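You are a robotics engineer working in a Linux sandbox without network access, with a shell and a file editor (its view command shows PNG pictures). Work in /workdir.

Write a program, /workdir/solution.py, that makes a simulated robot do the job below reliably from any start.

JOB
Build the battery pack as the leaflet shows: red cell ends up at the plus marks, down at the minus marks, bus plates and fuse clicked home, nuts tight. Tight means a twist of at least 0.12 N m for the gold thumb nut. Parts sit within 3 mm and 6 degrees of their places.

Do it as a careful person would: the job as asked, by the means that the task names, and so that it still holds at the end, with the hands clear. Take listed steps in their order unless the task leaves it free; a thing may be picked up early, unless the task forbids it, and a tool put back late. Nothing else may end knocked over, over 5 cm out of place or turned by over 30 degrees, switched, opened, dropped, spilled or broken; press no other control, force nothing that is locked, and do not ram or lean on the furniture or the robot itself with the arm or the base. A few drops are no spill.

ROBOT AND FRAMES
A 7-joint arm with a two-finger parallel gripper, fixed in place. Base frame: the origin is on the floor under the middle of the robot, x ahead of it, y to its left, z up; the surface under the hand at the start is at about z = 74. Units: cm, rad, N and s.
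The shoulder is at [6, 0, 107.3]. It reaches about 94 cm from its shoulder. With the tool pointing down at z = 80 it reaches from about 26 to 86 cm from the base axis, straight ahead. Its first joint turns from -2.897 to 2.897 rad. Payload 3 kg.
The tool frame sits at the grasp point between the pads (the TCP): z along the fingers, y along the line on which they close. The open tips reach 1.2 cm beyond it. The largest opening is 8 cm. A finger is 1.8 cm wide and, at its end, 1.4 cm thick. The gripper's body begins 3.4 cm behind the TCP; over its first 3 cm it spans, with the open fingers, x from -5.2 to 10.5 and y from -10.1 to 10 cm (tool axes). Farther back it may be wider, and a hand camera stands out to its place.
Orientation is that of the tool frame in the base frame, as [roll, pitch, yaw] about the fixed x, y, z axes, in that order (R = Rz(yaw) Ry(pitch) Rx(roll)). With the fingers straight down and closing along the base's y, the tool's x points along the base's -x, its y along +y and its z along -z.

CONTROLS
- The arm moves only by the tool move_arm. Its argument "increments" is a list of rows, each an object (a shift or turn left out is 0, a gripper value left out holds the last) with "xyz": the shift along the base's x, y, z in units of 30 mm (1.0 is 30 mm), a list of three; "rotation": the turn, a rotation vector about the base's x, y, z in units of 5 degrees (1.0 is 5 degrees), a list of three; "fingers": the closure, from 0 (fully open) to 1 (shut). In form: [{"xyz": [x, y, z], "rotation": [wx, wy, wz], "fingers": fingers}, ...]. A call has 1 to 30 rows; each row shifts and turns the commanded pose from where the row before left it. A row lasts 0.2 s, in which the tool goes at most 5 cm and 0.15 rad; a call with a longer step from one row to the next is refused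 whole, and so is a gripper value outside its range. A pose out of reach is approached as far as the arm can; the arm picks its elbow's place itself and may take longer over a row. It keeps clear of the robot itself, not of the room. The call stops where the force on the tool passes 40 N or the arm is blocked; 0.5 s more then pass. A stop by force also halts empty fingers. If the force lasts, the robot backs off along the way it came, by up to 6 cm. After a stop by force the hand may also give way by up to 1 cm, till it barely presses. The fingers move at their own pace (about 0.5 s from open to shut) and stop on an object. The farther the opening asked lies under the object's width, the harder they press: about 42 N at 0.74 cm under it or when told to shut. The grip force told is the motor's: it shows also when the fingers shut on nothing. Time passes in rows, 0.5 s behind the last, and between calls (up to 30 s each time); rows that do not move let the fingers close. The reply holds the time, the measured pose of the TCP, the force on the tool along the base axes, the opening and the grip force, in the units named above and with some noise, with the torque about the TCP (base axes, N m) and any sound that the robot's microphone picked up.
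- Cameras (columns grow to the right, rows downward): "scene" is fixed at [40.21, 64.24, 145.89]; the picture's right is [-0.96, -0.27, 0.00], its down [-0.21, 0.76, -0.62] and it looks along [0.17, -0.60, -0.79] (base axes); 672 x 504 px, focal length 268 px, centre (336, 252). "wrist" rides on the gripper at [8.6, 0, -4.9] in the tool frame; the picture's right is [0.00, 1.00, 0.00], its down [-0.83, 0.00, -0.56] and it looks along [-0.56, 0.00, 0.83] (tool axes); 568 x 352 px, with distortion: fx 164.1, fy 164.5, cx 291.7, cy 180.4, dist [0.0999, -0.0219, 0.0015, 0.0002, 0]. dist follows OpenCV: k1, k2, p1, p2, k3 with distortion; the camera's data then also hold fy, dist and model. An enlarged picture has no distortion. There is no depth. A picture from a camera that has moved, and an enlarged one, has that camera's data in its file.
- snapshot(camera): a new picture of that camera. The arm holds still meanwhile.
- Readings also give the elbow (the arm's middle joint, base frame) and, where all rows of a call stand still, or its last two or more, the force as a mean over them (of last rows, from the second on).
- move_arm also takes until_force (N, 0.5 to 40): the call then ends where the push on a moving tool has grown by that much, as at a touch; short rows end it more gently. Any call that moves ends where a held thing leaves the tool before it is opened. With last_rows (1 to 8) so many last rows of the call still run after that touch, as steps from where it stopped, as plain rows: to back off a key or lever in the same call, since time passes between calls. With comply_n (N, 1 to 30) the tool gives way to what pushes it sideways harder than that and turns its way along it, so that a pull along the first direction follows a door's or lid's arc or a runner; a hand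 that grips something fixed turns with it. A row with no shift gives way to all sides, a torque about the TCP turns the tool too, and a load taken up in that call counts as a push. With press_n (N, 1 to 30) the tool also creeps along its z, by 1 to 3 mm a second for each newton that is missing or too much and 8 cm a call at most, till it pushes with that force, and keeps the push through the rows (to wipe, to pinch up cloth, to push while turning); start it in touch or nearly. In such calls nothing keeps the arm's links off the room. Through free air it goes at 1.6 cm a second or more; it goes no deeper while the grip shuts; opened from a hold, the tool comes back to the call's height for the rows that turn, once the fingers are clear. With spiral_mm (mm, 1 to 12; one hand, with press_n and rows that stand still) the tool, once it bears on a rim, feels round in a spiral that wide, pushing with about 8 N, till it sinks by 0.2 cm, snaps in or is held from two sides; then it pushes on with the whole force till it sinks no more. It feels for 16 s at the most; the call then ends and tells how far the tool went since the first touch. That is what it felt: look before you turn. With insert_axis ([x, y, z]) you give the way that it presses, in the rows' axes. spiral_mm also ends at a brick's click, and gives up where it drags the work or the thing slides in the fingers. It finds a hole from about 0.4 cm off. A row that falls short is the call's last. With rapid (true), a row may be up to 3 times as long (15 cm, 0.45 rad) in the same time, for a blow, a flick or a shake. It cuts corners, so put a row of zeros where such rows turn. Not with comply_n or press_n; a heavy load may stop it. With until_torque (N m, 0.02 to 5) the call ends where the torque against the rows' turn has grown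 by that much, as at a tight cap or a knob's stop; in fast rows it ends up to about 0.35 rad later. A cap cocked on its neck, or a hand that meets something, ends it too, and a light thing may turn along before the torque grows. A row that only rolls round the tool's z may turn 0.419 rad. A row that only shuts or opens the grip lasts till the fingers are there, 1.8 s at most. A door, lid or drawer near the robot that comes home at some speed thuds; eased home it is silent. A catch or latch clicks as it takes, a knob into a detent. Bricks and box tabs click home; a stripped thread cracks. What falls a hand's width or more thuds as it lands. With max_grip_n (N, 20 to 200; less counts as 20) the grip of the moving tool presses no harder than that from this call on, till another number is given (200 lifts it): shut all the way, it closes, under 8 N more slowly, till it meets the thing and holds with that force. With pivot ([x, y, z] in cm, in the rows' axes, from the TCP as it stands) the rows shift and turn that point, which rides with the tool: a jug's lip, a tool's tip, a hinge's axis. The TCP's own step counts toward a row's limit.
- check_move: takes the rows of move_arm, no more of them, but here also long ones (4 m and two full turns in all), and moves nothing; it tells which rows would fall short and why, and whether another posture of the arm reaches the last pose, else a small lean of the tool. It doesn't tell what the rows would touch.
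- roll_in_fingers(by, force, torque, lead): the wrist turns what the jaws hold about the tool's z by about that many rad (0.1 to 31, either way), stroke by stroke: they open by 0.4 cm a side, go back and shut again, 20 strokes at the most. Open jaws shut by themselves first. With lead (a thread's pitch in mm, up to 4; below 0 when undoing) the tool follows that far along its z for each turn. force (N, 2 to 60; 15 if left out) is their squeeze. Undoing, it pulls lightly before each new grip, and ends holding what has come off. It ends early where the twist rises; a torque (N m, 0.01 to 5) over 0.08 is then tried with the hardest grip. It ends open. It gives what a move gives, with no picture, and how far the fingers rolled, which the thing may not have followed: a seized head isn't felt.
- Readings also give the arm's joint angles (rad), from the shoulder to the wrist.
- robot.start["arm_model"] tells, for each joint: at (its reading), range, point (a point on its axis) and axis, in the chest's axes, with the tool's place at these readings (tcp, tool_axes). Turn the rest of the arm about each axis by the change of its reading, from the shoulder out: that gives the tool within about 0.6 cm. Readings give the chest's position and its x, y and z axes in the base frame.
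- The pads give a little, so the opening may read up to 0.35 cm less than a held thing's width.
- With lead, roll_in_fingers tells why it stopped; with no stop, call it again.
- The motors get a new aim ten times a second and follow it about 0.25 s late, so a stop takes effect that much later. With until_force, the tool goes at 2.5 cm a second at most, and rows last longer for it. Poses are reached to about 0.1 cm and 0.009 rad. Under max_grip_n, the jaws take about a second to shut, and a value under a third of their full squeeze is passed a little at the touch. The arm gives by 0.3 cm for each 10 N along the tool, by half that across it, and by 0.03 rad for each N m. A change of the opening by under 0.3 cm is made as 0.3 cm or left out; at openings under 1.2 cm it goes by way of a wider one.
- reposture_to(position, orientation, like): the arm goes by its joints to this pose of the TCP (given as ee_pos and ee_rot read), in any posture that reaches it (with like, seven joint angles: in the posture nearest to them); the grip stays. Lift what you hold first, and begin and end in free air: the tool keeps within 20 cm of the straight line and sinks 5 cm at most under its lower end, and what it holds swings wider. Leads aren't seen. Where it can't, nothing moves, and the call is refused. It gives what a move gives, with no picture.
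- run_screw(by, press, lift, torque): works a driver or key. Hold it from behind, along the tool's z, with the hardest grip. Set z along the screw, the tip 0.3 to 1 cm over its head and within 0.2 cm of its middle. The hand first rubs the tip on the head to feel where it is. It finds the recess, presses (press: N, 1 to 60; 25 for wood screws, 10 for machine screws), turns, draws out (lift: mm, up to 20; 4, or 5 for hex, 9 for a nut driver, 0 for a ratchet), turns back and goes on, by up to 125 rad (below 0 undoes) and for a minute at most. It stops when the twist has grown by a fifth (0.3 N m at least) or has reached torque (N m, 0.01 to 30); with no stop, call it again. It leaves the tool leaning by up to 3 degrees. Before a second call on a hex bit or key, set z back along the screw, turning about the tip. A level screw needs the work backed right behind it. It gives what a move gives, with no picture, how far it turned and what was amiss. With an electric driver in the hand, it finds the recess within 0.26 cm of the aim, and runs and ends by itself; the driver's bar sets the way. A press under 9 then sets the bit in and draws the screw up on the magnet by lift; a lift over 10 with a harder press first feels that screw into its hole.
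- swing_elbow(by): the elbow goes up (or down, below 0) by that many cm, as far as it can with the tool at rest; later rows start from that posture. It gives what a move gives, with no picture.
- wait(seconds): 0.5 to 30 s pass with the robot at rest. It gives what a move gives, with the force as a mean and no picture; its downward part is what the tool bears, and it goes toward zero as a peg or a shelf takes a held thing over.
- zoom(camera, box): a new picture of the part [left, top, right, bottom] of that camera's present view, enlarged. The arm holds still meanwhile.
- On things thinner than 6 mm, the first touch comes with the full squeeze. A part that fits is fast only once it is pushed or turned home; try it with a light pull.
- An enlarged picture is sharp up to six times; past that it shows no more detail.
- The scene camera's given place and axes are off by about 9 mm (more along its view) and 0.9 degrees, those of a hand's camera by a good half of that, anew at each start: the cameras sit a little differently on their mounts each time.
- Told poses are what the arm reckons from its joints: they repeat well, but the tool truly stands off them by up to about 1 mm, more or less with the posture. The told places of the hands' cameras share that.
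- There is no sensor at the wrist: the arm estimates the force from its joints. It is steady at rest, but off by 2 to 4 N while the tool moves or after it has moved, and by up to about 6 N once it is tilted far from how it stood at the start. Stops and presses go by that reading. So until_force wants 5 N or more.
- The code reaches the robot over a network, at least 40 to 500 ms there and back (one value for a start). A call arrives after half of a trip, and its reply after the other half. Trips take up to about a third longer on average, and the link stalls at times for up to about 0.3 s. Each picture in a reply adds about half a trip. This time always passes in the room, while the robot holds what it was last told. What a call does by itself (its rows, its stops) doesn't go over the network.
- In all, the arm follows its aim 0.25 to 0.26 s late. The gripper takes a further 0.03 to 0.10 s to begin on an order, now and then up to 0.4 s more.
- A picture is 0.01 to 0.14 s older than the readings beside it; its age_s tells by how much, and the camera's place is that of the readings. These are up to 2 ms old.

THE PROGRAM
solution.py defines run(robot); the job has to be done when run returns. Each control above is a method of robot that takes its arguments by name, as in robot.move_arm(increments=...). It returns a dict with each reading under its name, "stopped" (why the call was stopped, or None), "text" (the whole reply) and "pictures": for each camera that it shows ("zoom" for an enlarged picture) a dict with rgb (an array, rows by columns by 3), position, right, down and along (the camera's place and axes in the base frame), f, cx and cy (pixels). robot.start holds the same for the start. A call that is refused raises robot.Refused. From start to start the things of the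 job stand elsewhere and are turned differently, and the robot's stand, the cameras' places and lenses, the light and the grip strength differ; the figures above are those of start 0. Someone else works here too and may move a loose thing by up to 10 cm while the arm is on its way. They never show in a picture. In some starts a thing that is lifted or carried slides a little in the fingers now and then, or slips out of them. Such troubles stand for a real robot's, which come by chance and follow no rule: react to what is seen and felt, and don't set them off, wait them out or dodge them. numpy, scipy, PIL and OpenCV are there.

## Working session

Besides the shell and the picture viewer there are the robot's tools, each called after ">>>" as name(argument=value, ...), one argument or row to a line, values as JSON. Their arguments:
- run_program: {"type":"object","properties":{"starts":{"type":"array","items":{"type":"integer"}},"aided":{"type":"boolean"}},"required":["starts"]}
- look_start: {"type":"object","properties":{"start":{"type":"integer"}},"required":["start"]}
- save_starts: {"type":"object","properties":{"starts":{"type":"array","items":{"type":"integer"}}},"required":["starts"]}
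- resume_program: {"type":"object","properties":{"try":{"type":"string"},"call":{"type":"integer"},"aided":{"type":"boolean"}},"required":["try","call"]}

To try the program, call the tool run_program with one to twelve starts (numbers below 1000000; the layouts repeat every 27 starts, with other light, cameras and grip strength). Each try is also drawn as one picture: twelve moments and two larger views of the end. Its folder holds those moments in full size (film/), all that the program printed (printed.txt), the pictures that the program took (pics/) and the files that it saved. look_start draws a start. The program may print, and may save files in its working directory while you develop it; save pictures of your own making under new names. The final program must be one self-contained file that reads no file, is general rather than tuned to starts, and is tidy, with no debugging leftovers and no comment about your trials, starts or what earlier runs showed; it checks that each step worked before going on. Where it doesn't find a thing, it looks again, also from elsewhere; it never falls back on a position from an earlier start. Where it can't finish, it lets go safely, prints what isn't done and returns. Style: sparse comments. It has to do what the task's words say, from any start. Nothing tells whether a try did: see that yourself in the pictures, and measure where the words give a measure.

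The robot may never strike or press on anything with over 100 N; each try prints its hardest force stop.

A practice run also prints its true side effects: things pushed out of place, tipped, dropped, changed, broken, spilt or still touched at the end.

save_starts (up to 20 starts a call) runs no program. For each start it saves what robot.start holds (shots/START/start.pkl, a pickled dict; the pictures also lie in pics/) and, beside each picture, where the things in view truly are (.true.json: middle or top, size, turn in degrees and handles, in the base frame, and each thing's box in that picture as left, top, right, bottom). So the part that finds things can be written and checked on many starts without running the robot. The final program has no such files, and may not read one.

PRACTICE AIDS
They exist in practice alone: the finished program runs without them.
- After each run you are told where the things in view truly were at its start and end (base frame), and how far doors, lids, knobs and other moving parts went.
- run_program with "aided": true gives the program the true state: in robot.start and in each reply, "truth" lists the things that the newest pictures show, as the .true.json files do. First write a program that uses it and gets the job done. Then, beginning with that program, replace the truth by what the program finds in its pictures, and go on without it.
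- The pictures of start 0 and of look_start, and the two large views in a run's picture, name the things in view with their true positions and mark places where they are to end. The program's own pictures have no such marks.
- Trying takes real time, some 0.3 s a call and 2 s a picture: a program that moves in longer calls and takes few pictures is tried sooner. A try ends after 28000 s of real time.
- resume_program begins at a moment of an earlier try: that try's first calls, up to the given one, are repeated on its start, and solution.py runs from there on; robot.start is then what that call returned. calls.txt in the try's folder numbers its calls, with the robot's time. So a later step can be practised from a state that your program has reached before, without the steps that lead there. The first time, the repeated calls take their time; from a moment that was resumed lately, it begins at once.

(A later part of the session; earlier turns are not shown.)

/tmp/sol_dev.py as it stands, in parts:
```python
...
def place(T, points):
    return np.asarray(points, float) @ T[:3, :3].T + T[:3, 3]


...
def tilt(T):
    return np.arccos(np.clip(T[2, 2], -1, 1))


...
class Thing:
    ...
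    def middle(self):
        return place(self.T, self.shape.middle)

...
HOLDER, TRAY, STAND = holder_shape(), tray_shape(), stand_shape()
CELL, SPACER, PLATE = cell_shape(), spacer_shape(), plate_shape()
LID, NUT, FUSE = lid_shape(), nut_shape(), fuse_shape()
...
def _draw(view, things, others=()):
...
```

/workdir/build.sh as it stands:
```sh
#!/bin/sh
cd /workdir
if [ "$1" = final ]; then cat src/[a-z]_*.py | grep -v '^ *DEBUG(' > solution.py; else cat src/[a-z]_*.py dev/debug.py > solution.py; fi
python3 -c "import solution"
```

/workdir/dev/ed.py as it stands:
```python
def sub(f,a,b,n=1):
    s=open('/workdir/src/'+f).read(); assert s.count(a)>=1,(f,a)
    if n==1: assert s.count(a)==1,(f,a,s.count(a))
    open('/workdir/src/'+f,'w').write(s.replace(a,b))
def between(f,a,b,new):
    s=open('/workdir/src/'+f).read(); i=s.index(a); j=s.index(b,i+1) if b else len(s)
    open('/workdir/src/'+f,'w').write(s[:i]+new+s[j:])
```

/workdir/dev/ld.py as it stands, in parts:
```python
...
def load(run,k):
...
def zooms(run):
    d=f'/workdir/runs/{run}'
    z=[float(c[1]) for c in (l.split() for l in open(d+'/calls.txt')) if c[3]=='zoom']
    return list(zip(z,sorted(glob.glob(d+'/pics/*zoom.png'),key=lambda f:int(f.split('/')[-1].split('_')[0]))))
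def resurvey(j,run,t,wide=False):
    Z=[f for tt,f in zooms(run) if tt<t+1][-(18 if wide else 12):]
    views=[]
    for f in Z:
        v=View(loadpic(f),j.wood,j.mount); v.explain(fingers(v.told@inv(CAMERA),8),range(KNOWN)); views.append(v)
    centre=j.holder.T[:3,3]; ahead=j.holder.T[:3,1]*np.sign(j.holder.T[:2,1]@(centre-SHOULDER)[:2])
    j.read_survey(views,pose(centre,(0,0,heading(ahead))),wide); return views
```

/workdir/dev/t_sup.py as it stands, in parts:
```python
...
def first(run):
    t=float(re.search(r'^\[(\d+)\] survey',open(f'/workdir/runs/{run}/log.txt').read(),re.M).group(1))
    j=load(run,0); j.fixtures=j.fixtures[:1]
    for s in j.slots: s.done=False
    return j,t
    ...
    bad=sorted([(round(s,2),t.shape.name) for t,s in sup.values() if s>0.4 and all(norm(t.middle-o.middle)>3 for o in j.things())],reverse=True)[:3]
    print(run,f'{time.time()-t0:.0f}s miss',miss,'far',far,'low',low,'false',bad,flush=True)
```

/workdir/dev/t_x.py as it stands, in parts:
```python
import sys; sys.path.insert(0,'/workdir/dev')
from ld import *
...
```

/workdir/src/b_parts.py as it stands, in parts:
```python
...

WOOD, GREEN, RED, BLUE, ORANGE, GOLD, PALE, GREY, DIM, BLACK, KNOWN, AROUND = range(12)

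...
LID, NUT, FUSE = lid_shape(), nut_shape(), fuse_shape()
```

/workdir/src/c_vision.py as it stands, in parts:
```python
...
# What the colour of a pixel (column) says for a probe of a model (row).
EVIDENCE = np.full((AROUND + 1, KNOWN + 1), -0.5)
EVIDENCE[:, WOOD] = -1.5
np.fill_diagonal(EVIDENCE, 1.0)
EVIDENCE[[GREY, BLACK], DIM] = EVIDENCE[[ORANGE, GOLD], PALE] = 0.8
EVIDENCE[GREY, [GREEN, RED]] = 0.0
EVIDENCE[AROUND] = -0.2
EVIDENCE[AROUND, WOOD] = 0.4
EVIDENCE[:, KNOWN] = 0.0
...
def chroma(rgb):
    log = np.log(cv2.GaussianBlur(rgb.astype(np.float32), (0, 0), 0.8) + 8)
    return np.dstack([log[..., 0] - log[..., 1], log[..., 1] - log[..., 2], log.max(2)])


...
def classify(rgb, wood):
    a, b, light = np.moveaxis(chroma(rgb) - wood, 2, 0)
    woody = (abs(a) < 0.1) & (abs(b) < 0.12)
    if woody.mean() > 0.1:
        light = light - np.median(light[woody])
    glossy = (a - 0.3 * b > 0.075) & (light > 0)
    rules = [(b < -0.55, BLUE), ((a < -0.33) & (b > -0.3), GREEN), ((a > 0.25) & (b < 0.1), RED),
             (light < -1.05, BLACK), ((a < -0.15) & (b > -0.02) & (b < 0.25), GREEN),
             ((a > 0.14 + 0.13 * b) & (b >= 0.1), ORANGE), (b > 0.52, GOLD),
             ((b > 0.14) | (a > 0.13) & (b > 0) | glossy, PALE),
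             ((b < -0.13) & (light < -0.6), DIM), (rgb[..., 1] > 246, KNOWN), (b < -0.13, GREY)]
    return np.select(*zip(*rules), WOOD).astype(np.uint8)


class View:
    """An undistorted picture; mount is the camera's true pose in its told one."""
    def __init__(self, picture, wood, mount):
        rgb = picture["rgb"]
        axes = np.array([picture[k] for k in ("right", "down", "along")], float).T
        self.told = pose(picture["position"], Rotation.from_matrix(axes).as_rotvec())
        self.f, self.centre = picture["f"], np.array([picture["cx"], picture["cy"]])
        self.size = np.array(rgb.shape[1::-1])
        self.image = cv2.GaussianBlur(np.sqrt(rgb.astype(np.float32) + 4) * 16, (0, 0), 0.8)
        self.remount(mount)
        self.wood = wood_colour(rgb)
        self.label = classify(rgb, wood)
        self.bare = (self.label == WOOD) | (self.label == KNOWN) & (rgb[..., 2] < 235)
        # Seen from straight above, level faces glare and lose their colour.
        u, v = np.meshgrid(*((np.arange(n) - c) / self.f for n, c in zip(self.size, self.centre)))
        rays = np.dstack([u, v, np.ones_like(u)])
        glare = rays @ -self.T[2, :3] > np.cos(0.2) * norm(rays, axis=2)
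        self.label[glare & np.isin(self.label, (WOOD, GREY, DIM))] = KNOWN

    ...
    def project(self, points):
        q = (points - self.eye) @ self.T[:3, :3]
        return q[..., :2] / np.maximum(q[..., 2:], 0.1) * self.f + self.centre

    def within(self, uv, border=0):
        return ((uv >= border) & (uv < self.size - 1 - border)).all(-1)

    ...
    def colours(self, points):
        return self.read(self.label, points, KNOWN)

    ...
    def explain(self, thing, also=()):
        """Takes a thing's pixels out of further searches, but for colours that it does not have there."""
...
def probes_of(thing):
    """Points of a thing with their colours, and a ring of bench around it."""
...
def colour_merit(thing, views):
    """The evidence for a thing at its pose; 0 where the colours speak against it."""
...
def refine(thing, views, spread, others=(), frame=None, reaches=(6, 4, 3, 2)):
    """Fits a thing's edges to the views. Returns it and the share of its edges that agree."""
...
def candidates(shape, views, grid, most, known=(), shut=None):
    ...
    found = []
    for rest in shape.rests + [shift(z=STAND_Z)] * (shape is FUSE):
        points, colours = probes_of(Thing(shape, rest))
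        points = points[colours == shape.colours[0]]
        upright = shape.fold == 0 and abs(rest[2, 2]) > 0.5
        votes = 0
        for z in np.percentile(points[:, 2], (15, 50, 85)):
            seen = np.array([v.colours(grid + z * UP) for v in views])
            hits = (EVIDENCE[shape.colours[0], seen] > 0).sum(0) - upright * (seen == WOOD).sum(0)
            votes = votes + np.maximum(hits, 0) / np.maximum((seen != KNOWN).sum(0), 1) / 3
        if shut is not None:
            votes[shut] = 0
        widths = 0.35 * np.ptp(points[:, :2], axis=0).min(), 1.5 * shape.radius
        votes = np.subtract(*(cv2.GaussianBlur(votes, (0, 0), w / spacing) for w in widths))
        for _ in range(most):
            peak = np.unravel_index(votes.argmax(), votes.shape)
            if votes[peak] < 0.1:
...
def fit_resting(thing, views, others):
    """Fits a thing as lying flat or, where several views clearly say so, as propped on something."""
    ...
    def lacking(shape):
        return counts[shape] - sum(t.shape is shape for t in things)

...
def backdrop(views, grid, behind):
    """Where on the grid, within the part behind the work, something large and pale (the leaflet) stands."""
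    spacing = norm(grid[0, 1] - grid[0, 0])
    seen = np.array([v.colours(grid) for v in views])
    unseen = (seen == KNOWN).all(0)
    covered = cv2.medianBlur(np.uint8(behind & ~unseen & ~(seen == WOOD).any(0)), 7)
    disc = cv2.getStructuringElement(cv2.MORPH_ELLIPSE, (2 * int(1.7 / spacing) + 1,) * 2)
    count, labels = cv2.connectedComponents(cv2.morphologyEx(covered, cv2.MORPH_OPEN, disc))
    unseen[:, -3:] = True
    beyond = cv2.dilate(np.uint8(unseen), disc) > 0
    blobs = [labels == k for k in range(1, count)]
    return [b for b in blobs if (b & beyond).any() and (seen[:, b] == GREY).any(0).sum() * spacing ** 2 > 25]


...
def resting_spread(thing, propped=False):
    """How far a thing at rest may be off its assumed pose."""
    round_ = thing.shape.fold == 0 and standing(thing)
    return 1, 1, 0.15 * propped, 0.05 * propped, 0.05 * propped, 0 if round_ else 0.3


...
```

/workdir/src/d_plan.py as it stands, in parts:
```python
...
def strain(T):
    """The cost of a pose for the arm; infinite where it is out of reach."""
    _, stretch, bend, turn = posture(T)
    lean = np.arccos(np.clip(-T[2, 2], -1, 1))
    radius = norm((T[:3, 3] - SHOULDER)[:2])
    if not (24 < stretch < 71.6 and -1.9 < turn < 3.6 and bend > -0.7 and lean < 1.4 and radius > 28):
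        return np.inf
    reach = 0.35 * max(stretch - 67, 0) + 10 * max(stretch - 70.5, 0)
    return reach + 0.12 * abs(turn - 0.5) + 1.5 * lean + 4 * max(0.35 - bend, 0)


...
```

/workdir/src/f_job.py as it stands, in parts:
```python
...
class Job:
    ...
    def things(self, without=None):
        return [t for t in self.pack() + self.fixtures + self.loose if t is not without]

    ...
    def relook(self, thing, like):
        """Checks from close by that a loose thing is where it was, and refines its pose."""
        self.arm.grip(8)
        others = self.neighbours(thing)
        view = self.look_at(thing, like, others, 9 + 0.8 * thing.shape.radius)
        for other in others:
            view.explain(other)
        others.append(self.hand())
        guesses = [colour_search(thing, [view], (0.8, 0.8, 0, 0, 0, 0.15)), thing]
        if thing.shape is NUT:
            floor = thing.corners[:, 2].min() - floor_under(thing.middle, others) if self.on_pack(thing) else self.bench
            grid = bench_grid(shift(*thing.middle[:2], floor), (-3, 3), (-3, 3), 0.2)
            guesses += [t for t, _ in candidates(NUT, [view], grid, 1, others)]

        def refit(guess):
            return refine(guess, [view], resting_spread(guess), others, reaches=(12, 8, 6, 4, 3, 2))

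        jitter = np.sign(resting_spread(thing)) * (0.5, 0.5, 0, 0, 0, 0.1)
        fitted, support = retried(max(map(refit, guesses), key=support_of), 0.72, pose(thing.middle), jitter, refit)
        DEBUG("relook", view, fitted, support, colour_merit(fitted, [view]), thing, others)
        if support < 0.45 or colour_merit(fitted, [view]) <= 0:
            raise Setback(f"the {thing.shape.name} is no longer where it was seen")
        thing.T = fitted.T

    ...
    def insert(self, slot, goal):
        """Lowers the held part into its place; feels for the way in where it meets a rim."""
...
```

```bash
cd /workdir; grep -n "WOOD\|\.bare" src/*.py | cut -c1-170; python3 - <<'E'
import sys; sys.path.insert(0,'/workdir/dev')
from ed import *
sub('b_parts.py','WOOD, GREEN, RED, BLUE, ORANGE, GOLD, PALE, GREY, DIM, BLACK, KNOWN, AROUND = range(12)',
 'WOOD, BRIGHT, GREEN, RED, BLUE, ORANGE, GOLD, PALE, GREY, DIM, BLACK, KNOWN, AROUND = range(13)')
sub('c_vision.py','''EVIDENCE = np.full((AROUND + 1, KNOWN + 1), -0.5)
EVIDENCE[:, WOOD] = -1.5
np.fill_diagonal(EVIDENCE, 1.0)
''','''BARE = [WOOD, BRIGHT]
EVIDENCE = np.full((AROUND + 1, KNOWN + 1), -0.5)
EVIDENCE[:, BARE] = -1.5
np.fill_diagonal(EVIDENCE, 1.0)
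EVIDENCE[[WOOD, ORANGE, GOLD], BRIGHT] = 1.0, 0.0, 0.0      # overexposed, these look alike
''')
sub('c_vision.py','EVIDENCE[AROUND, WOOD] = 0.4','EVIDENCE[AROUND, BARE] = 0.4')
sub('c_vision.py','''             ((b < -0.13) & (light < -0.6), DIM), (rgb[..., 1] > 246, KNOWN), (b < -0.13, GREY)]
''','''             ((b < -0.13) & (light < -0.6), DIM), ((green > 246) & (blue > 234), KNOWN),
             ((b < -0.13) & (green <= 246), GREY), (np.maximum(red - 5, green) > 246, BRIGHT)]
''')
sub('c_vision.py','''    woody = (abs(a) < 0.1)''','''    red, green, blue = np.moveaxis(rgb.astype(int), 2, 0)
    woody = (abs(a) < 0.1)''')
sub('c_vision.py','''        self.bare = (self.label == WOOD) | (self.label == KNOWN) & (rgb[..., 2] < 235)
''','''        self.bare = np.isin(self.label, BARE)
''')
sub('c_vision.py','np.isin(self.label, (WOOD, GREY, DIM))','np.isin(self.label, (*BARE, GREY, DIM))')
sub('c_vision.py','upright * (seen == WOOD).sum(0)','upright * (EVIDENCE[shape.colours[0], seen] < -1).sum(0)')
sub('c_vision.py','~(seen == WOOD).any(0)','~np.isin(seen, BARE).any(0)')
sub('f_job.py','''        if support < 0.45 or colour_merit(fitted, [view]) <= 0:
''','''        if support < (0.45 if colour_merit(fitted, [view]) > 0 else 0.65):
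''')
sub('d_plan.py','bend > -0.7','bend > -0.45')
E
./build.sh; sed -n 1,45p src/c_vision.py
```

```text
src/b_parts.py:5:WOOD, GREEN, RED, BLUE, ORANGE, GOLD, PALE, GREY, DIM, BLACK, KNOWN, AROUND = range(12)
src/b_parts.py:73:              (WOOD, loop(level(rect(0, 0, 9.8, 4.6), 0), 3)[:, :3])]
src/c_vision.py:7:EVIDENCE[:, WOOD] = -1.5
src/c_vision.py:12:EVIDENCE[AROUND, WOOD] = 0.4
src/c_vision.py:40:    return np.select(*zip(*rules), WOOD).astype(np.uint8)
src/c_vision.py:56:        self.bare = (self.label == WOOD) | (self.label == KNOWN) & (rgb[..., 2] < 235)
src/c_vision.py:61:        self.label[glare & np.isin(self.label, (WOOD, GREY, DIM))] = KNOWN
src/c_vision.py:301:            hits = (EVIDENCE[shape.colours[0], seen] > 0).sum(0) - upright * (seen == WOOD).sum(0)
src/c_vision.py:370:    covered = cv2.medianBlur(np.uint8(behind & ~unseen & ~(seen == WOOD).any(0)), 7)
src/f_job.py:241:        bare = np.uint8(sum(v.read(v.bare, grid, False) for v in views) > 1)


# ---------------------------------------------------------------- vision

# What the colour of a pixel (column) says for a probe of a model (row).
BARE = [WOOD, BRIGHT]
EVIDENCE = np.full((AROUND + 1, KNOWN + 1), -0.5)
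EVIDENCE[:, BARE] = -1.5
np.fill_diagonal(EVIDENCE, 1.0)
EVIDENCE[[WOOD, ORANGE, GOLD], BRIGHT] = 1.0, 0.0, 0.0      # overexposed, these look alike
EVIDENCE[[GREY, BLACK], DIM] = EVIDENCE[[ORANGE, GOLD], PALE] = 0.8
EVIDENCE[GREY, [GREEN, RED]] = 0.0
EVIDENCE[AROUND] = -0.2
EVIDENCE[AROUND, BARE] = 0.4
EVIDENCE[:, KNOWN] = 0.0

RANDOM = np.random.default_rng(0)


def chroma(rgb):
    log = np.log(cv2.GaussianBlur(rgb.astype(np.float32), (0, 0), 0.8) + 8)
    return np.dstack([log[..., 0] - log[..., 1], log[..., 1] - log[..., 2], log.max(2)])


def wood_colour(rgb):
    c = chroma(rgb).reshape(-1, 3)
    warm = (c[:, 0] > 0.03) & (c[:, 0] < 0.35) & (c[:, 1] > 0.17) & (c[:, 1] < 0.65) & (c[:, 2] > 4.6)
    return np.median(c[warm], axis=0) if warm.mean() > 0.1 else None


def classify(rgb, wood):
    a, b, light = np.moveaxis(chroma(rgb) - wood, 2, 0)
    red, green, blue = np.moveaxis(rgb.astype(int), 2, 0)
    woody = (abs(a) < 0.1) & (abs(b) < 0.12)
    if woody.mean() > 0.1:
        light = light - np.median(light[woody])
    glossy = (a - 0.3 * b > 0.075) & (light > 0)
    rules = [(b < -0.55, BLUE), ((a < -0.33) & (b > -0.3), GREEN), ((a > 0.25) & (b < 0.1), RED),
             (light < -1.05, BLACK), ((a < -0.15) & (b > -0.02) & (b < 0.25), GREEN),
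             ((a > 0.14 + 0.13 * b) & (b >= 0.1), ORANGE), (b > 0.52, GOLD),
             ((b > 0.14) | (a > 0.13) & (b > 0) | glossy, PALE),
             ((b < -0.13) & (light < -0.6), DIM), ((green > 246) & (blue > 234), KNOWN),
             ((b < -0.13) & (green <= 246), GREY), (np.maximum(red - 5, green) > 246, BRIGHT)]
    return np.select(*zip(*rules), WOOD).astype(np.uint8)
```

>>> save_starts(
  starts=[14,15,16,17,18,19,20,21,22,23,24,25,26],
)

```text
shots/14: start.pkl, pics/000_scene.true.json, pics/000_wrist.true.json
shots/15: start.pkl, pics/000_scene.true.json, pics/000_wrist.true.json
shots/16: start.pkl, pics/000_scene.true.json, pics/000_wrist.true.json
shots/17: start.pkl, pics/000_scene.true.json, pics/000_wrist.true.json
shots/18: start.pkl, pics/000_scene.true.json, pics/000_wrist.true.json
shots/19: start.pkl, pics/000_scene.true.json, pics/000_wrist.true.json
shots/20: start.pkl, pics/000_scene.true.json, pics/000_wrist.true.json
shots/21: start.pkl, pics/000_scene.true.json, pics/000_wrist.true.json
shots/22: start.pkl, pics/000_scene.true.json, pics/000_wrist.true.json
shots/23: start.pkl, pics/000_scene.true.json, pics/000_wrist.true.json
shots/24: start.pkl, pics/000_scene.true.json, pics/000_wrist.true.json
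shots/25: start.pkl, pics/000_scene.true.json, pics/000_wrist.true.json
shots/26: start.pkl, pics/000_scene.true.json, pics/000_wrist.true.json
```

```bash
cd /workdir; python3 - <<'E'
import sys; sys.path.insert(0,'/workdir/dev')
from ed import *
sub('c_vision.py','''# What the colour of a pixel (column) says for a probe of a model (row).
BARE = [WOOD, BRIGHT]
''','''BARE = [WOOD, BRIGHT]
# What the colour of a pixel (column) says for a probe of a model (row).
''')
E
./build.sh; cd dev; sed -i "s/print(run,f'{time.time()-t0:.0f}s miss'/print(run,len(j.spots),[t.shape.name[:4] for t in j.fixtures].count('leaf'),play(copy.deepcopy(j))[0] if 0 else '',f'{time.time()-t0:.0f}s miss'/" t_sup.py; sed -i "s/,play(copy.deepcopy(j))\[0\] if 0 else ''//; s/'false',bad,flush=True)/'false',[(float(a),b) for a,b in bad[:1]],play(j),flush=True)/" t_sup.py; cat > t_x.py <<'E'
import sys; sys.path.insert(0,'/workdir/dev')
from ld import *
print=S._b.print
run='034_start47'
for t,w in ((1312,0),(1380,1),(1737,1),(1816,1)):
    j=load(run,14); resurvey(j,run,t,w); print(t,[(x.shape.name,x.middle.round(1).tolist()) for x in j.loose],flush=True)
E
(python3 t_x.py > /tmp/p1.txt 2>&1; python3 t_sup.py 031 032_start48 032_start51 029 022_start64 018_start33 >> /tmp/p1.txt 2>&1) & python3 t_sup.py 034 016_start9 017_start8 020_start37 > /tmp/p2.txt 2>&1; wait; cat /tmp/p1.txt /tmp/p2.txt | sed 's/np.float64//g' | cut -c1-300
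```

```text
1312 [('fuse', [49.3, 26.2, 74.5])]
1380 [('fuse', [49.4, 26.1, 74.5])]
1737 [('fuse', [49.4, 26.1, 74.5])]
1816 [('fuse', [49.4, 26.1, 74.5])]
018_start33 203 1 26s miss {} far [] low [] false [(0.64, 'fuse stand')] ('ok', 13, ['|', 'fuse[6, 7]z0 2.5/6.5 L-10>[29, -6]z0'])
022_start64 197 1 23s miss {} far [] low [] false [(0.64, 'tray')] ('ok', 15, ['fuse[21, 12]z0 19.2/23.4 L-0>[0, -15]z0', '|'])
029_start18 186 1 25s miss {} far [] low [] false [(0.63, 'tray')] ('ok', 14, ['|'])
031_start21 204 1 26s miss {} far [] low [] false [(0.69, 'tray')] ('ok', 15, ['|', 'fuse[23, 18]z0 0.4/4.8 L-0>[22, -12]z0'])
031_start24 194 1 26s miss {} far [] low [] false [(0.61, 'cell')] ('ok', 15, ['|', 'fuse[24, 17]z0 0.8/4.5 L-0>[25, -9]z0'])
031_start26 187 1 23s miss {} far [] low [] false [(0.64, 'cell')] ('ok', 17, ['fuse[12, 13]z0 4.8/9.2 L10>[-1, -15]z0', 'nut[11, 20]z1 1.3/4.1 L-20>[-22, -19]z1', '|'])
032_start48 202 1 27s miss {} far [] low [] false [(0.68, 'fuse stand')] ('ok', 16, ['|', 'fuse[23, 18]z0 0.6/5.0 L-10>[19, -13]z0'])
032_start51 188 2 23s miss {} far [] low [] false [(0.58, 'cell')] ('ok', 16, ['|', 'fuse[25, 17]z0 0.8/4.5 L-0>[25, -9]z0'])
016_start9 199 1 24s miss {} far [] low [] false [(0.92, 'fuse stand')] ('ok', 22, ['cell[-10, 3]z0 1.5/6.0 L-0>[25, -12]z0', 'fuse[24, 16]z0 6.3/12.5 L52>[-22, -19]z0', 'cell[25, -12]z0 1.1/2.8 L-29>[25, -9]z1', '|'])
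017_start8 188 1 25s miss {} far [] low [] false [(0.65, 'fuse stand')] ('ok', 24, ['cell[-10, 3]z0 3.2/7.2 L-0>[0, -15]z0', 'cell[-10, 6]z0 0.4/5.4 L-0>[-25, -19]z0', 'fuse[23, 13]z0 13.9/19.9 L30>[16, -19]z0', 'cell[0, -15]z0 1.0/2.8 L-29>[3, -19]z1', 'cell[-25, -19]z0 1.3/3.4 L47>[-10, -19]z1', '
020_start37 192 1 24s miss {} far [] low [] false [(0.76, 'tray')] ('ok', 15, ['fuse[21, 12]z0 19.2/23.6 L-0>[0, -15]z0', '|'])
034_start41 196 1 24s miss {} far [] low [] false [(0.6, 'fuse stand')] ('ok', 14, ['|'])
034_start42 189 1 24s miss {} far [] low [] false [(0.72, 'fuse stand')] ('ok', 14, ['|', 'fuse[27, 6]z0 0.4/5.2 L-0>[-15, -19]z0'])
034_start43 179 1 24s miss {} far [] low [] false [(0.64, 'tray')] ('ok', 13, ['|'])
034_start44 194 1 26s miss {} far [] low [] false [(0.65, 'fuse stand')] ('ok', 15, ['|'])
034_start45 182 1 25s miss {} far [] low [] false [(0.69, 'cell')] ('ok', 15, ['|'])
034_start46 197 1 25s miss {} far [] low [] false [(0.71, 'spacer')] ('ok', 17, ['|', 'spacer[1, -8]z1 5.3/9.0 L10>[-13, -19]z1', 'fuse[21, 4]z0 0.7/4.7 L10>[29, -6]z0'])
034_start47 147 1 33s miss {'lid': 1} far [] low [] false [(0.98, 'lid')] ('FAIL lid', 11, ['|'])
034_start80 188 2 27s miss {} far [('nut', [60.4, 61.3, 74.5])] low [] false [(0.71, 'tray')] ('FAIL nut 2', 13, ['|'])
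```

```bash
cd /workdir/dev; grep -o "survey d[0-9]*\|\['jig[^]]*\]" ../runs/034_start80/log.txt ../runs/032_start51/log.txt -h | paste - -; cat > t_x.py <<'E'
import sys; sys.path.insert(0,'/workdir/dev')
from t_sup import *
ob=S.backdrop; out=[]
pal=np.array([(200,170,120),(255,240,170),(0,200,0),(255,0,0),(0,0,255),(255,120,0),(255,220,0),(255,190,200),(150,150,150),(90,90,110),(0,0,0),(255,255,255)],np.uint8)
def bd(views,grid,behind):
    B=ob(views,grid,behind); seen=np.array([v.colours(grid) for v in views])
    im=np.full((*grid.shape[:2],3),255,np.uint8)
    for s in seen: im[s!=KNOWN]=pal[s[s!=KNOWN]]
    im[np.isin(seen,BARE).any(0)]=pal[0]
    for b in B:
        c,_=cv2.findContours(np.uint8(b),0,1); cv2.drawContours(im,c,-1,(255,0,255))
    out.append(cv2.resize(im,None,fx=2.2,fy=2.2,interpolation=0)); raise StopIteration
S.backdrop=bd
for run in ('034_start80','032_start51','034_start47'):
    j,t=first(run)
    try: resurvey(j,run,t)
    except StopIteration: pass
cv2.imwrite('/tmp/m.png',np.hstack(out)[:,:,::-1])
S.backdrop=ob
oc=S.fit_resting
def fr(th,near,others):
    r=oc(th,near,others); t=r[0]
    if t.shape is LID and r[1]>0.9:
        P,C=probes_of(t); L=np.array([v.colours(P) for v in near]); says=EVIDENCE[C,L]; body=says[:,C!=AROUND]; rim=says[:,C==AROUND]
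        print('lid',len(near),body.shape,'hits',(body>0).sum(),'fresh',(body!=0).sum(),'wood',(body<-1).sum(),'rim',(rim<0).sum(),(rim>0).sum(),colour_merit(t,near),[(c,np.bincount(L[:,C==c].ravel(),minlength=12).tolist()) for c in set(C)])
    return r
S.fit_resting=fr
j,t=first('034_start47'); resurvey(j,'034_start47',t)
E
python3 t_x.py | head -3
```

```text
survey d001	['jig', 'leaflet', 'tray', 'fuse stand']
survey d058	['jig', 'tray', 'fuse stand', 'leaflet']
survey d079	['jig', 'tray', 'fuse stand', 'leaflet']
survey d080	['jig', 'tray', 'fuse stand', 'leaflet']
survey d001	['jig', 'leaflet', 'tray', 'fuse stand']
survey d045	['jig', 'tray', 'fuse stand', 'leaflet']
lid 8 (8, 52) hits 188 fresh 389 wood 3 rim 78 98 0.0 [(np.int64(10), [0, 0, 0, 0, 1, 0, 0, 0, 0, 61, 18, 0]), (np.int64(4), [0, 1, 0, 0, 68, 0, 1, 1, 172, 22, 1, 22]), (np.int64(12), [41, 57, 0, 0, 12, 0, 1, 0, 62, 3, 0, 16]), (np.int64(6), [2, 4, 0, 0, 0, 0, 4, 37, 0, 0, 0, 1])]
lid 8 (8, 52) hits 188 fresh 389 wood 3 rim 78 98 0.0 [(np.int64(10), [0, 0, 0, 0, 1, 0, 0, 0, 0, 61, 18, 0]), (np.int64(4), [0, 1, 0, 0, 68, 0, 1, 1, 172, 22, 1, 22]), (np.int64(12), [41, 57, 0, 0, 12, 0, 1, 0, 62, 3, 0, 16]), (np.int64(6), [2, 4, 0, 0, 0, 0, 4, 37, 0, 0, 0, 1])]
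lid 8 (8, 52) hits 188 fresh 389 wood 3 rim 78 98 0.0 [(np.int64(10), [0, 0, 0, 0, 1, 0, 0, 0, 0, 61, 18, 0]), (np.int64(4), [0, 1, 0, 0, 68, 0, 1, 1, 172, 22, 1, 22]), (np.int64(12), [41, 57, 0, 0, 12, 0, 1, 0, 62, 3, 0, 16]), (np.int64(6), [2, 4, 0, 0, 0, 0, 4, 37, 0, 0, 0, 1])]
```

View /tmp/m.png

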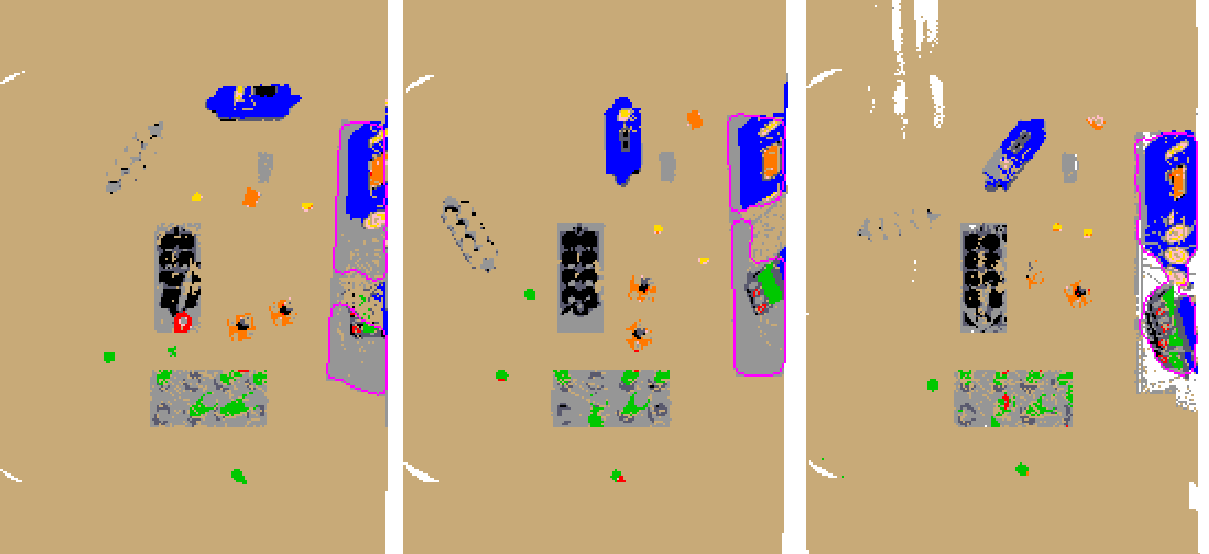

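```bash
cd /workdir/dev; cat > t_x.py <<'E'
import sys; sys.path.insert(0,'/workdir/dev')
from t_sup import *
for run in ('034_start47','031_start24','034_start45','022_start64','018_start33','034_start80','034_start41','020_start34','017_start10','022_start54','016_start9'):
    j,t=first(run); j0=load(run,0)
    Z=[f for tt,f in zooms(run) if tt<t+1][-12:]
    acc={}
    for f in Z:
        p=loadpic(f); v=View(p,j.wood,j.mount); c=chroma(p['rgb'])-j.wood
        for th in j0.things():
            for col,P in th.shape.probes:
                if (th.shape,col) in ((LID,BLUE),(SPACER,GREY),(TRAY,GREY),(HOLDER,BLACK)):
                    uv=v.project(place(th.T,P)); uv=uv[v.within(uv)].astype(int)
                    acc.setdefault(th.shape.name,[]).append(c[uv[:,1],uv[:,0]])
    o=run
    for k,A in acc.items():
        A=np.vstack(A); A=A[A[:,1]<-0.13]; s=A[:,0]+A[:,1]
        o+=f' | {k[:4]} med {np.median(A[:,:2],axis=0).round(2)} '+str(np.percentile(s,(75,90) if k=='lid' else (3,10)).round(2))
    print(o)
E
python3 t_x.py
```

```text
034_start47 | hold med [-0.09 -0.26] [-0.4  -0.39] | tray med [-0.12 -0.22] [-0.4  -0.39] | spac med [-0.12 -0.27] [-0.41 -0.41]
031_start24 | hold med [-0.07 -0.29] [-0.4  -0.39] | tray med [-0.12 -0.26] [-0.45 -0.44] | lid med [-0.51 -0.59] [-0.99 -0.79] | spac med [-0.09 -0.3 ] [-0.41 -0.41]
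034_start45 | hold med [-0.11 -0.26] [-0.41 -0.4 ] | tray med [-0.12 -0.22] [-0.37 -0.36] | lid med [-0.56 -0.62] [-1.05 -0.74] | spac med [-0.14 -0.28] [-0.43 -0.43]
022_start64 | hold med [-0.12 -0.28] [-0.42 -0.42] | tray med [-0.13 -0.23] [-0.4  -0.38] | lid med [-0.52 -0.64] [-1.08 -0.9 ] | spac med [-0.14 -0.29] [-0.44 -0.44]
018_start33 | hold med [-0.12 -0.28] [-0.43 -0.42] | tray med [-0.13 -0.22] [-0.39 -0.37] | lid med [-0.53 -0.64] [-1.09 -0.9 ] | spac med [-0.14 -0.28] [-0.44 -0.44]
034_start80 | hold med [-0.12 -0.27] [-0.43 -0.41] | tray med [-0.13 -0.22] [-0.41 -0.38] | lid med [-0.58 -0.69] [-1.15 -0.83] | spac med [-0.14 -0.28] [-0.44 -0.44]
034_start41 | hold med [-0.12 -0.27] [-0.42 -0.41] | tray med [-0.13 -0.22] [-0.4  -0.37] | lid med [-0.49 -0.64] [-1.02 -0.71] | spac med [-0.14 -0.28] [-0.44 -0.44]
020_start34 | hold med [-0.11 -0.28] [-0.43 -0.42] | tray med [-0.13 -0.22] [-0.4  -0.36] | lid med [-0.52 -0.6 ] [-1.   -0.82] | spac med [-0.15 -0.28] [-0.44 -0.44]
017_start10 | hold med [-0.11 -0.27] [-0.42 -0.41] | tray med [-0.13 -0.22] [-0.43 -0.39] | lid med [-0.5  -0.68] [-1.08 -0.85] | spac med [-0.14 -0.29] [-0.44 -0.44]
022_start54 | hold med [-0.14 -0.28] [-0.51 -0.47] | tray med [-0.14 -0.23] [-0.42 -0.39] | lid med [-0.59 -0.7 ] [-1.18 -0.81] | spac med [-0.15 -0.29] [-0.46 -0.46]
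016_start9 | hold med [-0.1  -0.27] [-0.42 -0.41] | tray med [-0.13 -0.22] [-0.41 -0.38] | lid med [-0.49 -0.65] [-1.06 -0.81] | spac med [-0.14 -0.28] [-0.44 -0.43]
```

```bash
cd /workdir; python3 - <<'E'
import sys; sys.path.insert(0,'/workdir/dev')
from ed import *
between('c_vision.py','    rules = [(b < -0.55','    return np.select','''    rules = [((b < -0.35) & (a + b < -0.62), BLUE), ((a < -0.33) & (b > -0.3), GREEN), ((a > 0.25) & (b < 0.1), RED),
             (light < -1.05, BLACK), ((a < -0.15) & (b > -0.02) & (b < 0.25), GREEN),
             ((a > 0.14 + 0.13 * b) & (b >= 0.1), ORANGE), (b > 0.52, GOLD),
             ((b > 0.14) | (a > 0.13) & (b > 0) | glossy, PALE),
             ((b < -0.13) & (light < -0.6), DIM), ((b < -0.13) & (rgb[..., 1] > 246), KNOWN), (b < -0.13, GREY),
             ((rgb[..., 0] > 251) | (rgb[..., 1] > 246), BRIGHT)]
''')
sub('c_vision.py','''    red, green, blue = np.moveaxis(rgb.astype(int), 2, 0)
''','')
sub('c_vision.py','self.bare = np.isin(self.label, BARE)','self.bare = np.isin(self.label, BARE) | (self.label == KNOWN) & (rgb[..., 2] < 235)')
E
./build.sh; grep -n "slot 13" -A22 runs/034_start80/log.txt | cut -c1-330; grep -n "^\[[0-9]*\] survey" runs/034_start80/log.txt | grep -o "survey d[0-9]*\|nut\[[^]]*\]t[0-9]*" | tr '\n' ' '; cd dev; (python3 t_sup.py 031 032_start48 032_start51 022_start64 > /tmp/p1.txt 2>&1) & python3 t_sup.py 034_start47 034_start80 034_start45 034_start46 020_start32 017_start6 > /tmp/p2.txt 2>&1; wait; cat /tmp/p1.txt /tmp/p2.txt | sed 's/np.float64//g' | cut -c1-200
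```

```text
160:[877] slot 13 nut 2 [0.9, 0.4, 0.2, 1.9, -0.1, 0.8, 0.3] t 877.1
161-!!! nut 2: no way to take hold of a nut
162-[914] survey d079 holder [38.13, 55.03, 74.0] yaw -45.6 tilt 0.0 mount [-0.15, 0.17, -0.45] ['jig', 'tray', 'fuse stand', 'leaflet'] ['fuse[27.2, 44.2, 74.4]t90', 'nut[60.4, 61.4, 74.6]t65']
163-!!! nut 2: no way to take hold of a nut
164-[973] survey d080 holder [38.13, 55.03, 74.0] yaw -45.6 tilt 0.0 mount [-0.15, 0.17, -0.45] ['jig', 'tray', 'fuse stand', 'leaflet'] ['fuse[27.2, 44.3, 74.4]t90', 'nut[60.6, 61.5, 74.6]t0']
165-[985] relook d081 nut [60.63, 61.59, 74.0] yaw -10.5 tilt 0.0 d [0.04, 0.12, 0.0] sup 0.85 col 1.19
166-[985] plan cost 1.3/2.6 w 1.64 open 2.9 [60.6, 61.6, 75.6] turn 12 lean -20 -> [42.5, 50.6, 85.6] turn 46 lean -20
167-[990] near d082 nut [60.63, 61.61, 74.0] yaw -10.5 tilt 0.0 d [-0.0, 0.02, 0.0] sup 0.84 col 1.00
168-[994] held d083 d [-0.03, -0.0, -0.07] [-0.0, -0.1, 0.0] sup 0.90
169-[999] held d084 d [-0.0, 0.01, -0.01] [-0.0, 0.1, 0.0] sup 0.94
170-   [1003] z 85.61 w 1.62 F [1.8, 1.6, -1.0] ['touch']
171-[1003] in 0.53
172-   [1072] z 85.3 w 2.67 F [0.0, 0.4, -1.2] ['fingers rolled: 17.802', 'strokes: 7']
173-   [1141] z 85.12 w 2.59 F [-1.0, -0.2, -1.2] ['fingers rolled: 18.85', 'strokes: 7']
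174-   [1176] z 85.09 w 2.57 F [0.3, -0.6, -1.2] ['fingers rolled: 4.032', 'strokes: 4', 'stopped: the twist at the wrist rose to the torque asked for']
175-[1176] tight 0.32
176-[1182] pack d [-0.01, -0.04, 0.0] 0.61 sup 0.89
177-[1182] part d085 [-0.01, -0.06, 0.05] sup 0.97 tilt 2.7 True
178-[1182] slot 14 fuse [0.9, 0.4, 0.1, 1.9, -0.1, 0.8, 0.3] t 1182.3
179-[1188] relook d086 fuse [26.99, 44.55, 74.44] yaw -45.3 tilt 90.0 d [0.11, 0.01, 0.0] sup 0.82 col 1.12
180-[1188] plan cost 2.5/6.5 w 2.86 open 4.2 [28.2, 43.3, 75.6] turn -108 lean 47 -> [36.6, 54.9, 87.0] turn -16 lean -43
181-[1194] near d087 fuse [27.01, 44.54, 74.44] yaw -44.6 tilt 90.0 d [0.02, -0.0, 0.0] sup 0.77 col 1.00
182-[1198] held d088 d [-0.03, -0.05, -0.03] [0.2, 0.0, -0.2] sup 0.81
survey d001 nut[49.3, 48.1, 74.6]t0 nut[60.4, 61.4, 74.5]t55 survey d058 nut[49.3, 48.1, 74.6]t0 nut[60.4, 61.3, 74.6]t59 survey d079 nut[60.4, 61.4, 74.6]t65 survey d080 nut[60.6, 61.5, 74.6]t0 022_start64 197 1 25s miss {} far [] low [] false [(0.65, 'fuse stand')] ('ok', 16, ['fuse[21, 12]z0 19.2/23.5 L-0>[0, -15]z0', '|'])
031_start21 204 1 28s miss {} far [] low [] false [(0.63, 'tray')] ('ok', 16, ['|', 'fuse[23, 18]z0 0.4/4.8 L-0>[25, -12]z0'])
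031_start24 194 1 28s miss {} far [] low [] false [(0.64, 'fuse stand')] ('ok', 17, ['|', 'fuse[24, 17]z0 0.7/4.6 L-10>[22, -9]z0'])
031_start26 187 1 27s miss {} far [] low [] false [(0.57, 'cell')] ('ok', 19, ['fuse[12, 13]z0 4.9/9.3 L10>[3, -19]z0', 'nut[11, 20]z1 1.3/4.1 L-20>[-22, -19]z1', '|'])
032_start48 202 1 28s miss {} far [] low [] false [(0.63, 'tray')] ('ok', 16, ['|', 'fuse[23, 18]z0 0.4/4.8 L-0>[22, -12]z0'])
032_start51 188 1 24s miss {} far [] low [] false [(0.6, 'cell')] ('ok', 16, ['|', 'fuse[25, 17]z0 0.7/4.8 L-10>[25, -12]z0'])
017_start6 204 1 30s miss {} far [] low [] false [(0.87, 'nut')] ('ok', 19, ['nut[-1, 8]z1 0.4/2.1 L-0>[28, -3]z1', '|', 'fuse[6, 7]z0 2.5/6.6 L-10>[29, -6]z0'])
020_start32 200 1 27s miss {} far [] low [] false [(0.75, 'fuse stand')] ('ok', 17, ['|', 'fuse[11, 18]z0 0.6/4.6 L-0>[25, -9]z0'])
034_start45 182 1 26s miss {} far [] low [] false [(0.7, 'cell')] ('ok', 15, ['|'])
034_start46 197 1 25s miss {} far [] low [] false [(0.7, 'spacer')] ('ok', 18, ['|', 'spacer[1, -8]z1 5.3/9.0 L10>[31, -6]z1', 'fuse[21, 4]z0 0.7/4.6 L-0>[31, -3]z0'])
034_start47 147 1 32s miss {} far [] low [] false [(0.81, 'fuse stand')] ('ok', 15, ['|', 'fuse[25, 18]z0 1.3/6.7 L30>[-12, -19]z0'])
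034_start80 188 1 28s miss {} far [('nut', [60.4, 61.3, 74.5])] low [] false [(0.62, 'cell')] ('FAIL nut 2', 15, ['fuse[12, 13]z0 4.8/9.1 L10>[-1, -15]z0', '|'])
```

```bash
cd /workdir/dev; cat > t_x.py <<'E'
import sys; sys.path.insert(0,'/workdir/dev')
from t_sup import *
oc=S.fit_resting; out=[]
def fr(th,near,others):
    r=oc(th,near,others); t=r[0]
    if t.shape is NUT and norm(t.middle[:2]-(60.6,61.6))<2:
        flat=refine(th,near,resting_spread(th),others)
        print('nut',th.middle.round(2),round(np.degrees(tilt(th.T))),len(near),'flat',flat[0].middle.round(2),round(flat[1],2),'->',t.middle.round(2),round(np.degrees(tilt(t.T))),round(r[1],2),round(colour_merit(t,near),2))
        if not out:
          for v in near:
            u,w=v.project(np.array([60.6,61.6,74.6])).astype(int)
            im=S._draw(v,[flat[0]])[::-1,::-1]; im=np.pad(im,((30,30),(30,30),(0,0)))
            out.append(cv2.resize(im[w:w+60,u:u+60],None,fx=4,fy=4,interpolation=cv2.INTER_CUBIC))
    return r
S.fit_resting=fr
j,t=first('034_start80'); resurvey(j,'034_start80',t); cv2.imwrite('/tmp/m.png',np.hstack(out))
E
python3 t_x.py | head -30; sed -n '/^def nut_shape/,/^def fuse/p' ../src/b_parts.py
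```

```text
nut [60.48 61.54 74.6 ] 0 3 flat [60.59 61.48 74.6 ] 0.99 -> [60.59 61.48 74.6 ] 0 0.99 2.24
nut [60.51 61.61 74.6 ] 180 3 flat [60.68 61.56 74.6 ] 0.84 -> [60.68 61.56 74.6 ] 180 0.84 2.25
nut [60.35 61.35 74.85] 90 3 flat [60.31 61.42 74.85] 0.8 -> [60.31 61.42 74.85] 90 0.8 2.24
nut [60.47 61.32 74.85] 90 3 flat [60.45 61.34 74.85] 0.84 -> [60.45 61.34 74.85] 90 0.84 2.29
nut [60.66 61.49 74.85] 90 3 flat [60.62 61.48 74.85] 0.86 -> [60.62 61.48 74.85] 90 0.86 2.29
nut [60.54 61.58 74.85] 90 3 flat [60.6  61.51 74.85] 0.82 -> [60.6  61.51 74.85] 90 0.82 2.29
nut [60.19 61.2  74.85] 90 7 flat [60.4  61.36 74.85] 0.76 -> [60.4  61.37 74.48] 55 0.86 3.38
nut [60.33 61.28 74.85] 90 7 flat [60.49 61.28 74.85] 0.74 -> [60.49 61.28 74.85] 90 0.74 3.25
nut [60.32 61.27 74.85] 90 7 flat [60.43 61.45 74.85] 0.74 -> [60.43 61.45 74.85] 90 0.74 3.33
nut [60.31 61.33 74.85] 90 7 flat [60.5  61.16 74.85] 0.7 -> [60.5  61.16 74.85] 90 0.7 3.1
nut [60.8  61.44 74.85] 90 3 flat [60.5  61.29 74.85] 0.77 -> [60.5  61.29 74.85] 90 0.77 2.28
nut [60.81 61.51 74.85] 90 3 flat [60.61 61.24 74.85] 0.75 -> [60.61 61.24 74.85] 90 0.75 2.15
nut [60.8  61.45 74.85] 90 3 flat [60.62 61.47 74.85] 0.85 -> [60.62 61.47 74.85] 90 0.85 2.29
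nut [60.8  61.48 74.85] 90 3 flat [60.6  61.5  74.85] 0.84 -> [60.6  61.5  74.85] 90 0.84 2.29
nut [60.27 61.53 74.85] 90 4 flat [60.29 61.49 74.85] 0.74 -> [60.29 61.49 74.85] 90 0.74 2.53
nut [60.36 61.53 74.85] 90 4 flat [60.53 61.19 74.85] 0.76 -> [60.53 61.19 74.85] 90 0.76 2.31
nut [60.5  61.53 74.85] 90 4 flat [60.59 61.5  74.85] 0.8 -> [60.59 61.5  74.85] 90 0.8 2.49
nut [60.47 61.53 74.85] 90 4 flat [60.61 61.61 74.85] 0.75 -> [60.61 61.61 74.85] 90 0.75 2.47
def nut_shape():
    edges = [circle(0, 0, z, r, n) for z, r, n in
             ((1.2, 0.85, 24), (1.2, 0.285, 14), (0.19, 0.85, 24), (0, 0.6, 18), (0, 0.285, 14))]
    points = np.vstack([level(ring(0, 0, 0.62, 8), z) for z in (0.3, 1.1)])
    solids = [prism(ring(0, 0, 0.87, 16), 0.19, 1.2), prism(ring(0, 0, 0.61, 16), 0, 0.19)]
    rests = [np.eye(4), shift(z=1.2) @ spin(x=PI), shift(-0.6, 0, 0.85) @ spin(y=PI / 2)]
    return Shape("nut", solids, edges, [(GOLD, points)], [(0, 0, 0.87, 0.3, 1.1, 5), (0, 0, 0.6, 0, 0.15, 2)], rests, 0)


def fuse_shape():
```

View /tmp/m.png

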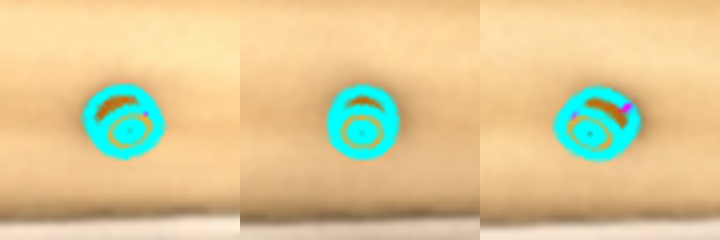

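```bash
cd /workdir; python3 - <<'E'
import sys; sys.path.insert(0,'/workdir/dev')
from ed import *
between('c_vision.py','''                    pool.append((*fit_resting''','''    return things


def backdrop''','''                    pool.append(fit_resting(thing, near, others))
        while True:
            pool = [(thing, support) for thing, support in pool
                    if lacking(thing.shape) and all(norm(t.middle - thing.middle) > 1.5 for t in things)]
            merits = [colour_merit(thing, views) * support ** 2 if support > least else 0 for thing, support in pool]
            if max(merits, default=0) < 0.04:
                break
            thing, _ = pool.pop(int(np.argmax(merits)))
            things.append(thing)
            for view in views:
                view.explain(thing)
''')
E
./build.sh; cd dev; (python3 t_sup.py 031 032_start48 018 016_start5 > /tmp/p1.txt 2>&1) & python3 t_sup.py 034_start47 034_start80 034_start45 034_start43 017_start6 017_start8 017_start10 020_start36 020_start38 016_start9 022_start39  > /tmp/p2.txt 2>&1; wait; cat /tmp/p1.txt /tmp/p2.txt | sed 's/np.float64//g' | cut -c1-110
```

```text
016_start5 184 1 28s miss {} far [] low [] false [(0.74, 'fuse stand')] ('ok', 17, ['|', 'fuse[11, 18]z0 0.6/4
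018_start11 198 1 28s miss {} far [] low [] false [(0.58, 'cell')] ('ok', 18, ['fuse[18, 17]z0 20.8/25.4 L-0>[
018_start12 199 1 29s miss {} far [] low [] false [(0.72, 'fuse stand')] ('ok', 21, ['nut[6, -7]z1 0.9/1.9 L-0
018_start33 203 1 30s miss {} far [] low [] false [(0.64, 'fuse stand')] ('ok', 16, ['|', 'fuse[6, 7]z0 2.5/6.
018_start35 191 1 29s miss {} far [] low [] false [(0.62, 'tray')] ('ok', 27, ['cell[-10, 3]z0 3.2/7.0 L-0>[-6
018_start40 193 1 30s miss {} far [] low [] false [(0.6, 'cell')] ('ok', 17, ['cell[-22, -9]z0 2.5/4.7 L-29>[-
018_start7 183 1 24s miss {} far [] low [] false [(0.7, 'tray')] ('ok', 18, ['|', 'fuse[8, 13]z0 0.3/4.8 L-0>[
031_start21 204 1 29s miss {} far [] low [] false [(0.63, 'tray')] ('ok', 16, ['|', 'fuse[23, 18]z0 0.4/5.0 L-
031_start24 194 1 27s miss {} far [] low [] false [(0.66, 'fuse stand')] ('ok', 15, ['|', 'fuse[24, 17]z0 0.7/
031_start26 187 1 23s miss {} far [] low [] false [(0.66, 'cell')] ('ok', 17, ['fuse[12, 13]z0 4.9/9.4 L10>[3,
032_start48 202 1 26s miss {} far [] low [] false [(0.64, 'tray')] ('ok', 15, ['|', 'fuse[23, 18]z0 0.4/4.7 L-
016_start9 199 1 27s miss {} far [] low [] false [(0.83, 'fuse stand')] ('ok', 25, ['cell[-10, 3]z0 1.5/6.0 L-
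017_start10 187 1 27s miss {} far [] low [] false [(0.61, 'cell')] ('ok', 17, ['fuse[21, 13]z0 19.2/23.4 L-0>[
017_start6 204 1 32s miss {} far [] low [] false [(0.96, 'nut')] ('ok', 19, ['nut[-1, 8]z1 0.4/2.0 L-0>[31, -6
017_start8 188 1 29s miss {} far [] low [] false [(0.63, 'fuse stand')] ('ok', 27, ['cell[-10, 3]z0 3.2/7.0 L-
020_start36 203 1 26s miss {} far [] low [] false [(0.76, 'fuse stand')] ('ok', 24, ['cell[-10, 3]z0 2.3/6.0 L
020_start38 201 1 26s miss {} far [] low [] false [(0.66, 'nut')] ('ok', 18, ['fuse[18, 17]z0 20.1/24.5 L10>[2
022_start39 202 1 28s miss {} far [] low [] false [(0.62, 'tray')] ('ok', 19, ['nut[6, -7]z1 0.9/2.2 L-0>[-13,
034_start43 179 1 28s miss {} far [] low [] false [(0.66, 'cell')] ('ok', 13, ['|'])
034_start45 182 1 24s miss {} far [] low [] false [(0.69, 'cell')] ('ok', 14, ['|'])
034_start47 147 1 29s miss {} far [] low [] false [(0.79, 'fuse stand')] ('ok', 13, ['|', 'fuse[25, 18]z0 1.3/
034_start80 188 1 26s miss {} far [] low [] false [(0.62, 'cell')] ('ok', 17, ['fuse[12, 13]z0 4.6/9.5 L-10>[-
```

>>> save_starts(
  starts=[100,101,102,103,104,105,106,107,108,109,110,111,112,113,114,115,116,117,118,119],
)

```text
shots/100: start.pkl, pics/000_scene.true.json, pics/000_wrist.true.json
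shots/101: start.pkl, pics/000_scene.true.json, pics/000_wrist.true.json
shots/102: start.pkl, pics/000_scene.true.json, pics/000_wrist.true.json
shots/103: start.pkl, pics/000_scene.true.json, pics/000_wrist.true.json
shots/104: start.pkl, pics/000_scene.true.json, pics/000_wrist.true.json
shots/105: start.pkl, pics/000_scene.true.json, pics/000_wrist.true.json
shots/106: start.pkl, pics/000_scene.true.json, pics/000_wrist.true.json
shots/107: start.pkl, pics/000_scene.true.json, pics/000_wrist.true.json
shots/108: start.pkl, pics/000_scene.true.json, pics/000_wrist.true.json
shots/109: start.pkl, pics/000_scene.true.json, pics/000_wrist.true.json
shots/110: start.pkl, pics/000_scene.true.json, pics/000_wrist.true.json
shots/111: start.pkl, pics/000_scene.true.json, pics/000_wrist.true.json
shots/112: start.pkl, pics/000_scene.true.json, pics/000_wrist.true.json
shots/113: start.pkl, pics/000_scene.true.json, pics/000_wrist.true.json
shots/114: start.pkl, pics/000_scene.true.json, pics/000_wrist.true.json
shots/115: start.pkl, pics/000_scene.true.json, pics/000_wrist.true.json
shots/116: start.pkl, pics/000_scene.true.json, pics/000_wrist.true.json
shots/117: start.pkl, pics/000_scene.true.json, pics/000_wrist.true.json
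shots/118: start.pkl, pics/000_scene.true.json, pics/000_wrist.true.json
shots/119: start.pkl, pics/000_scene.true.json, pics/000_wrist.true.json
```

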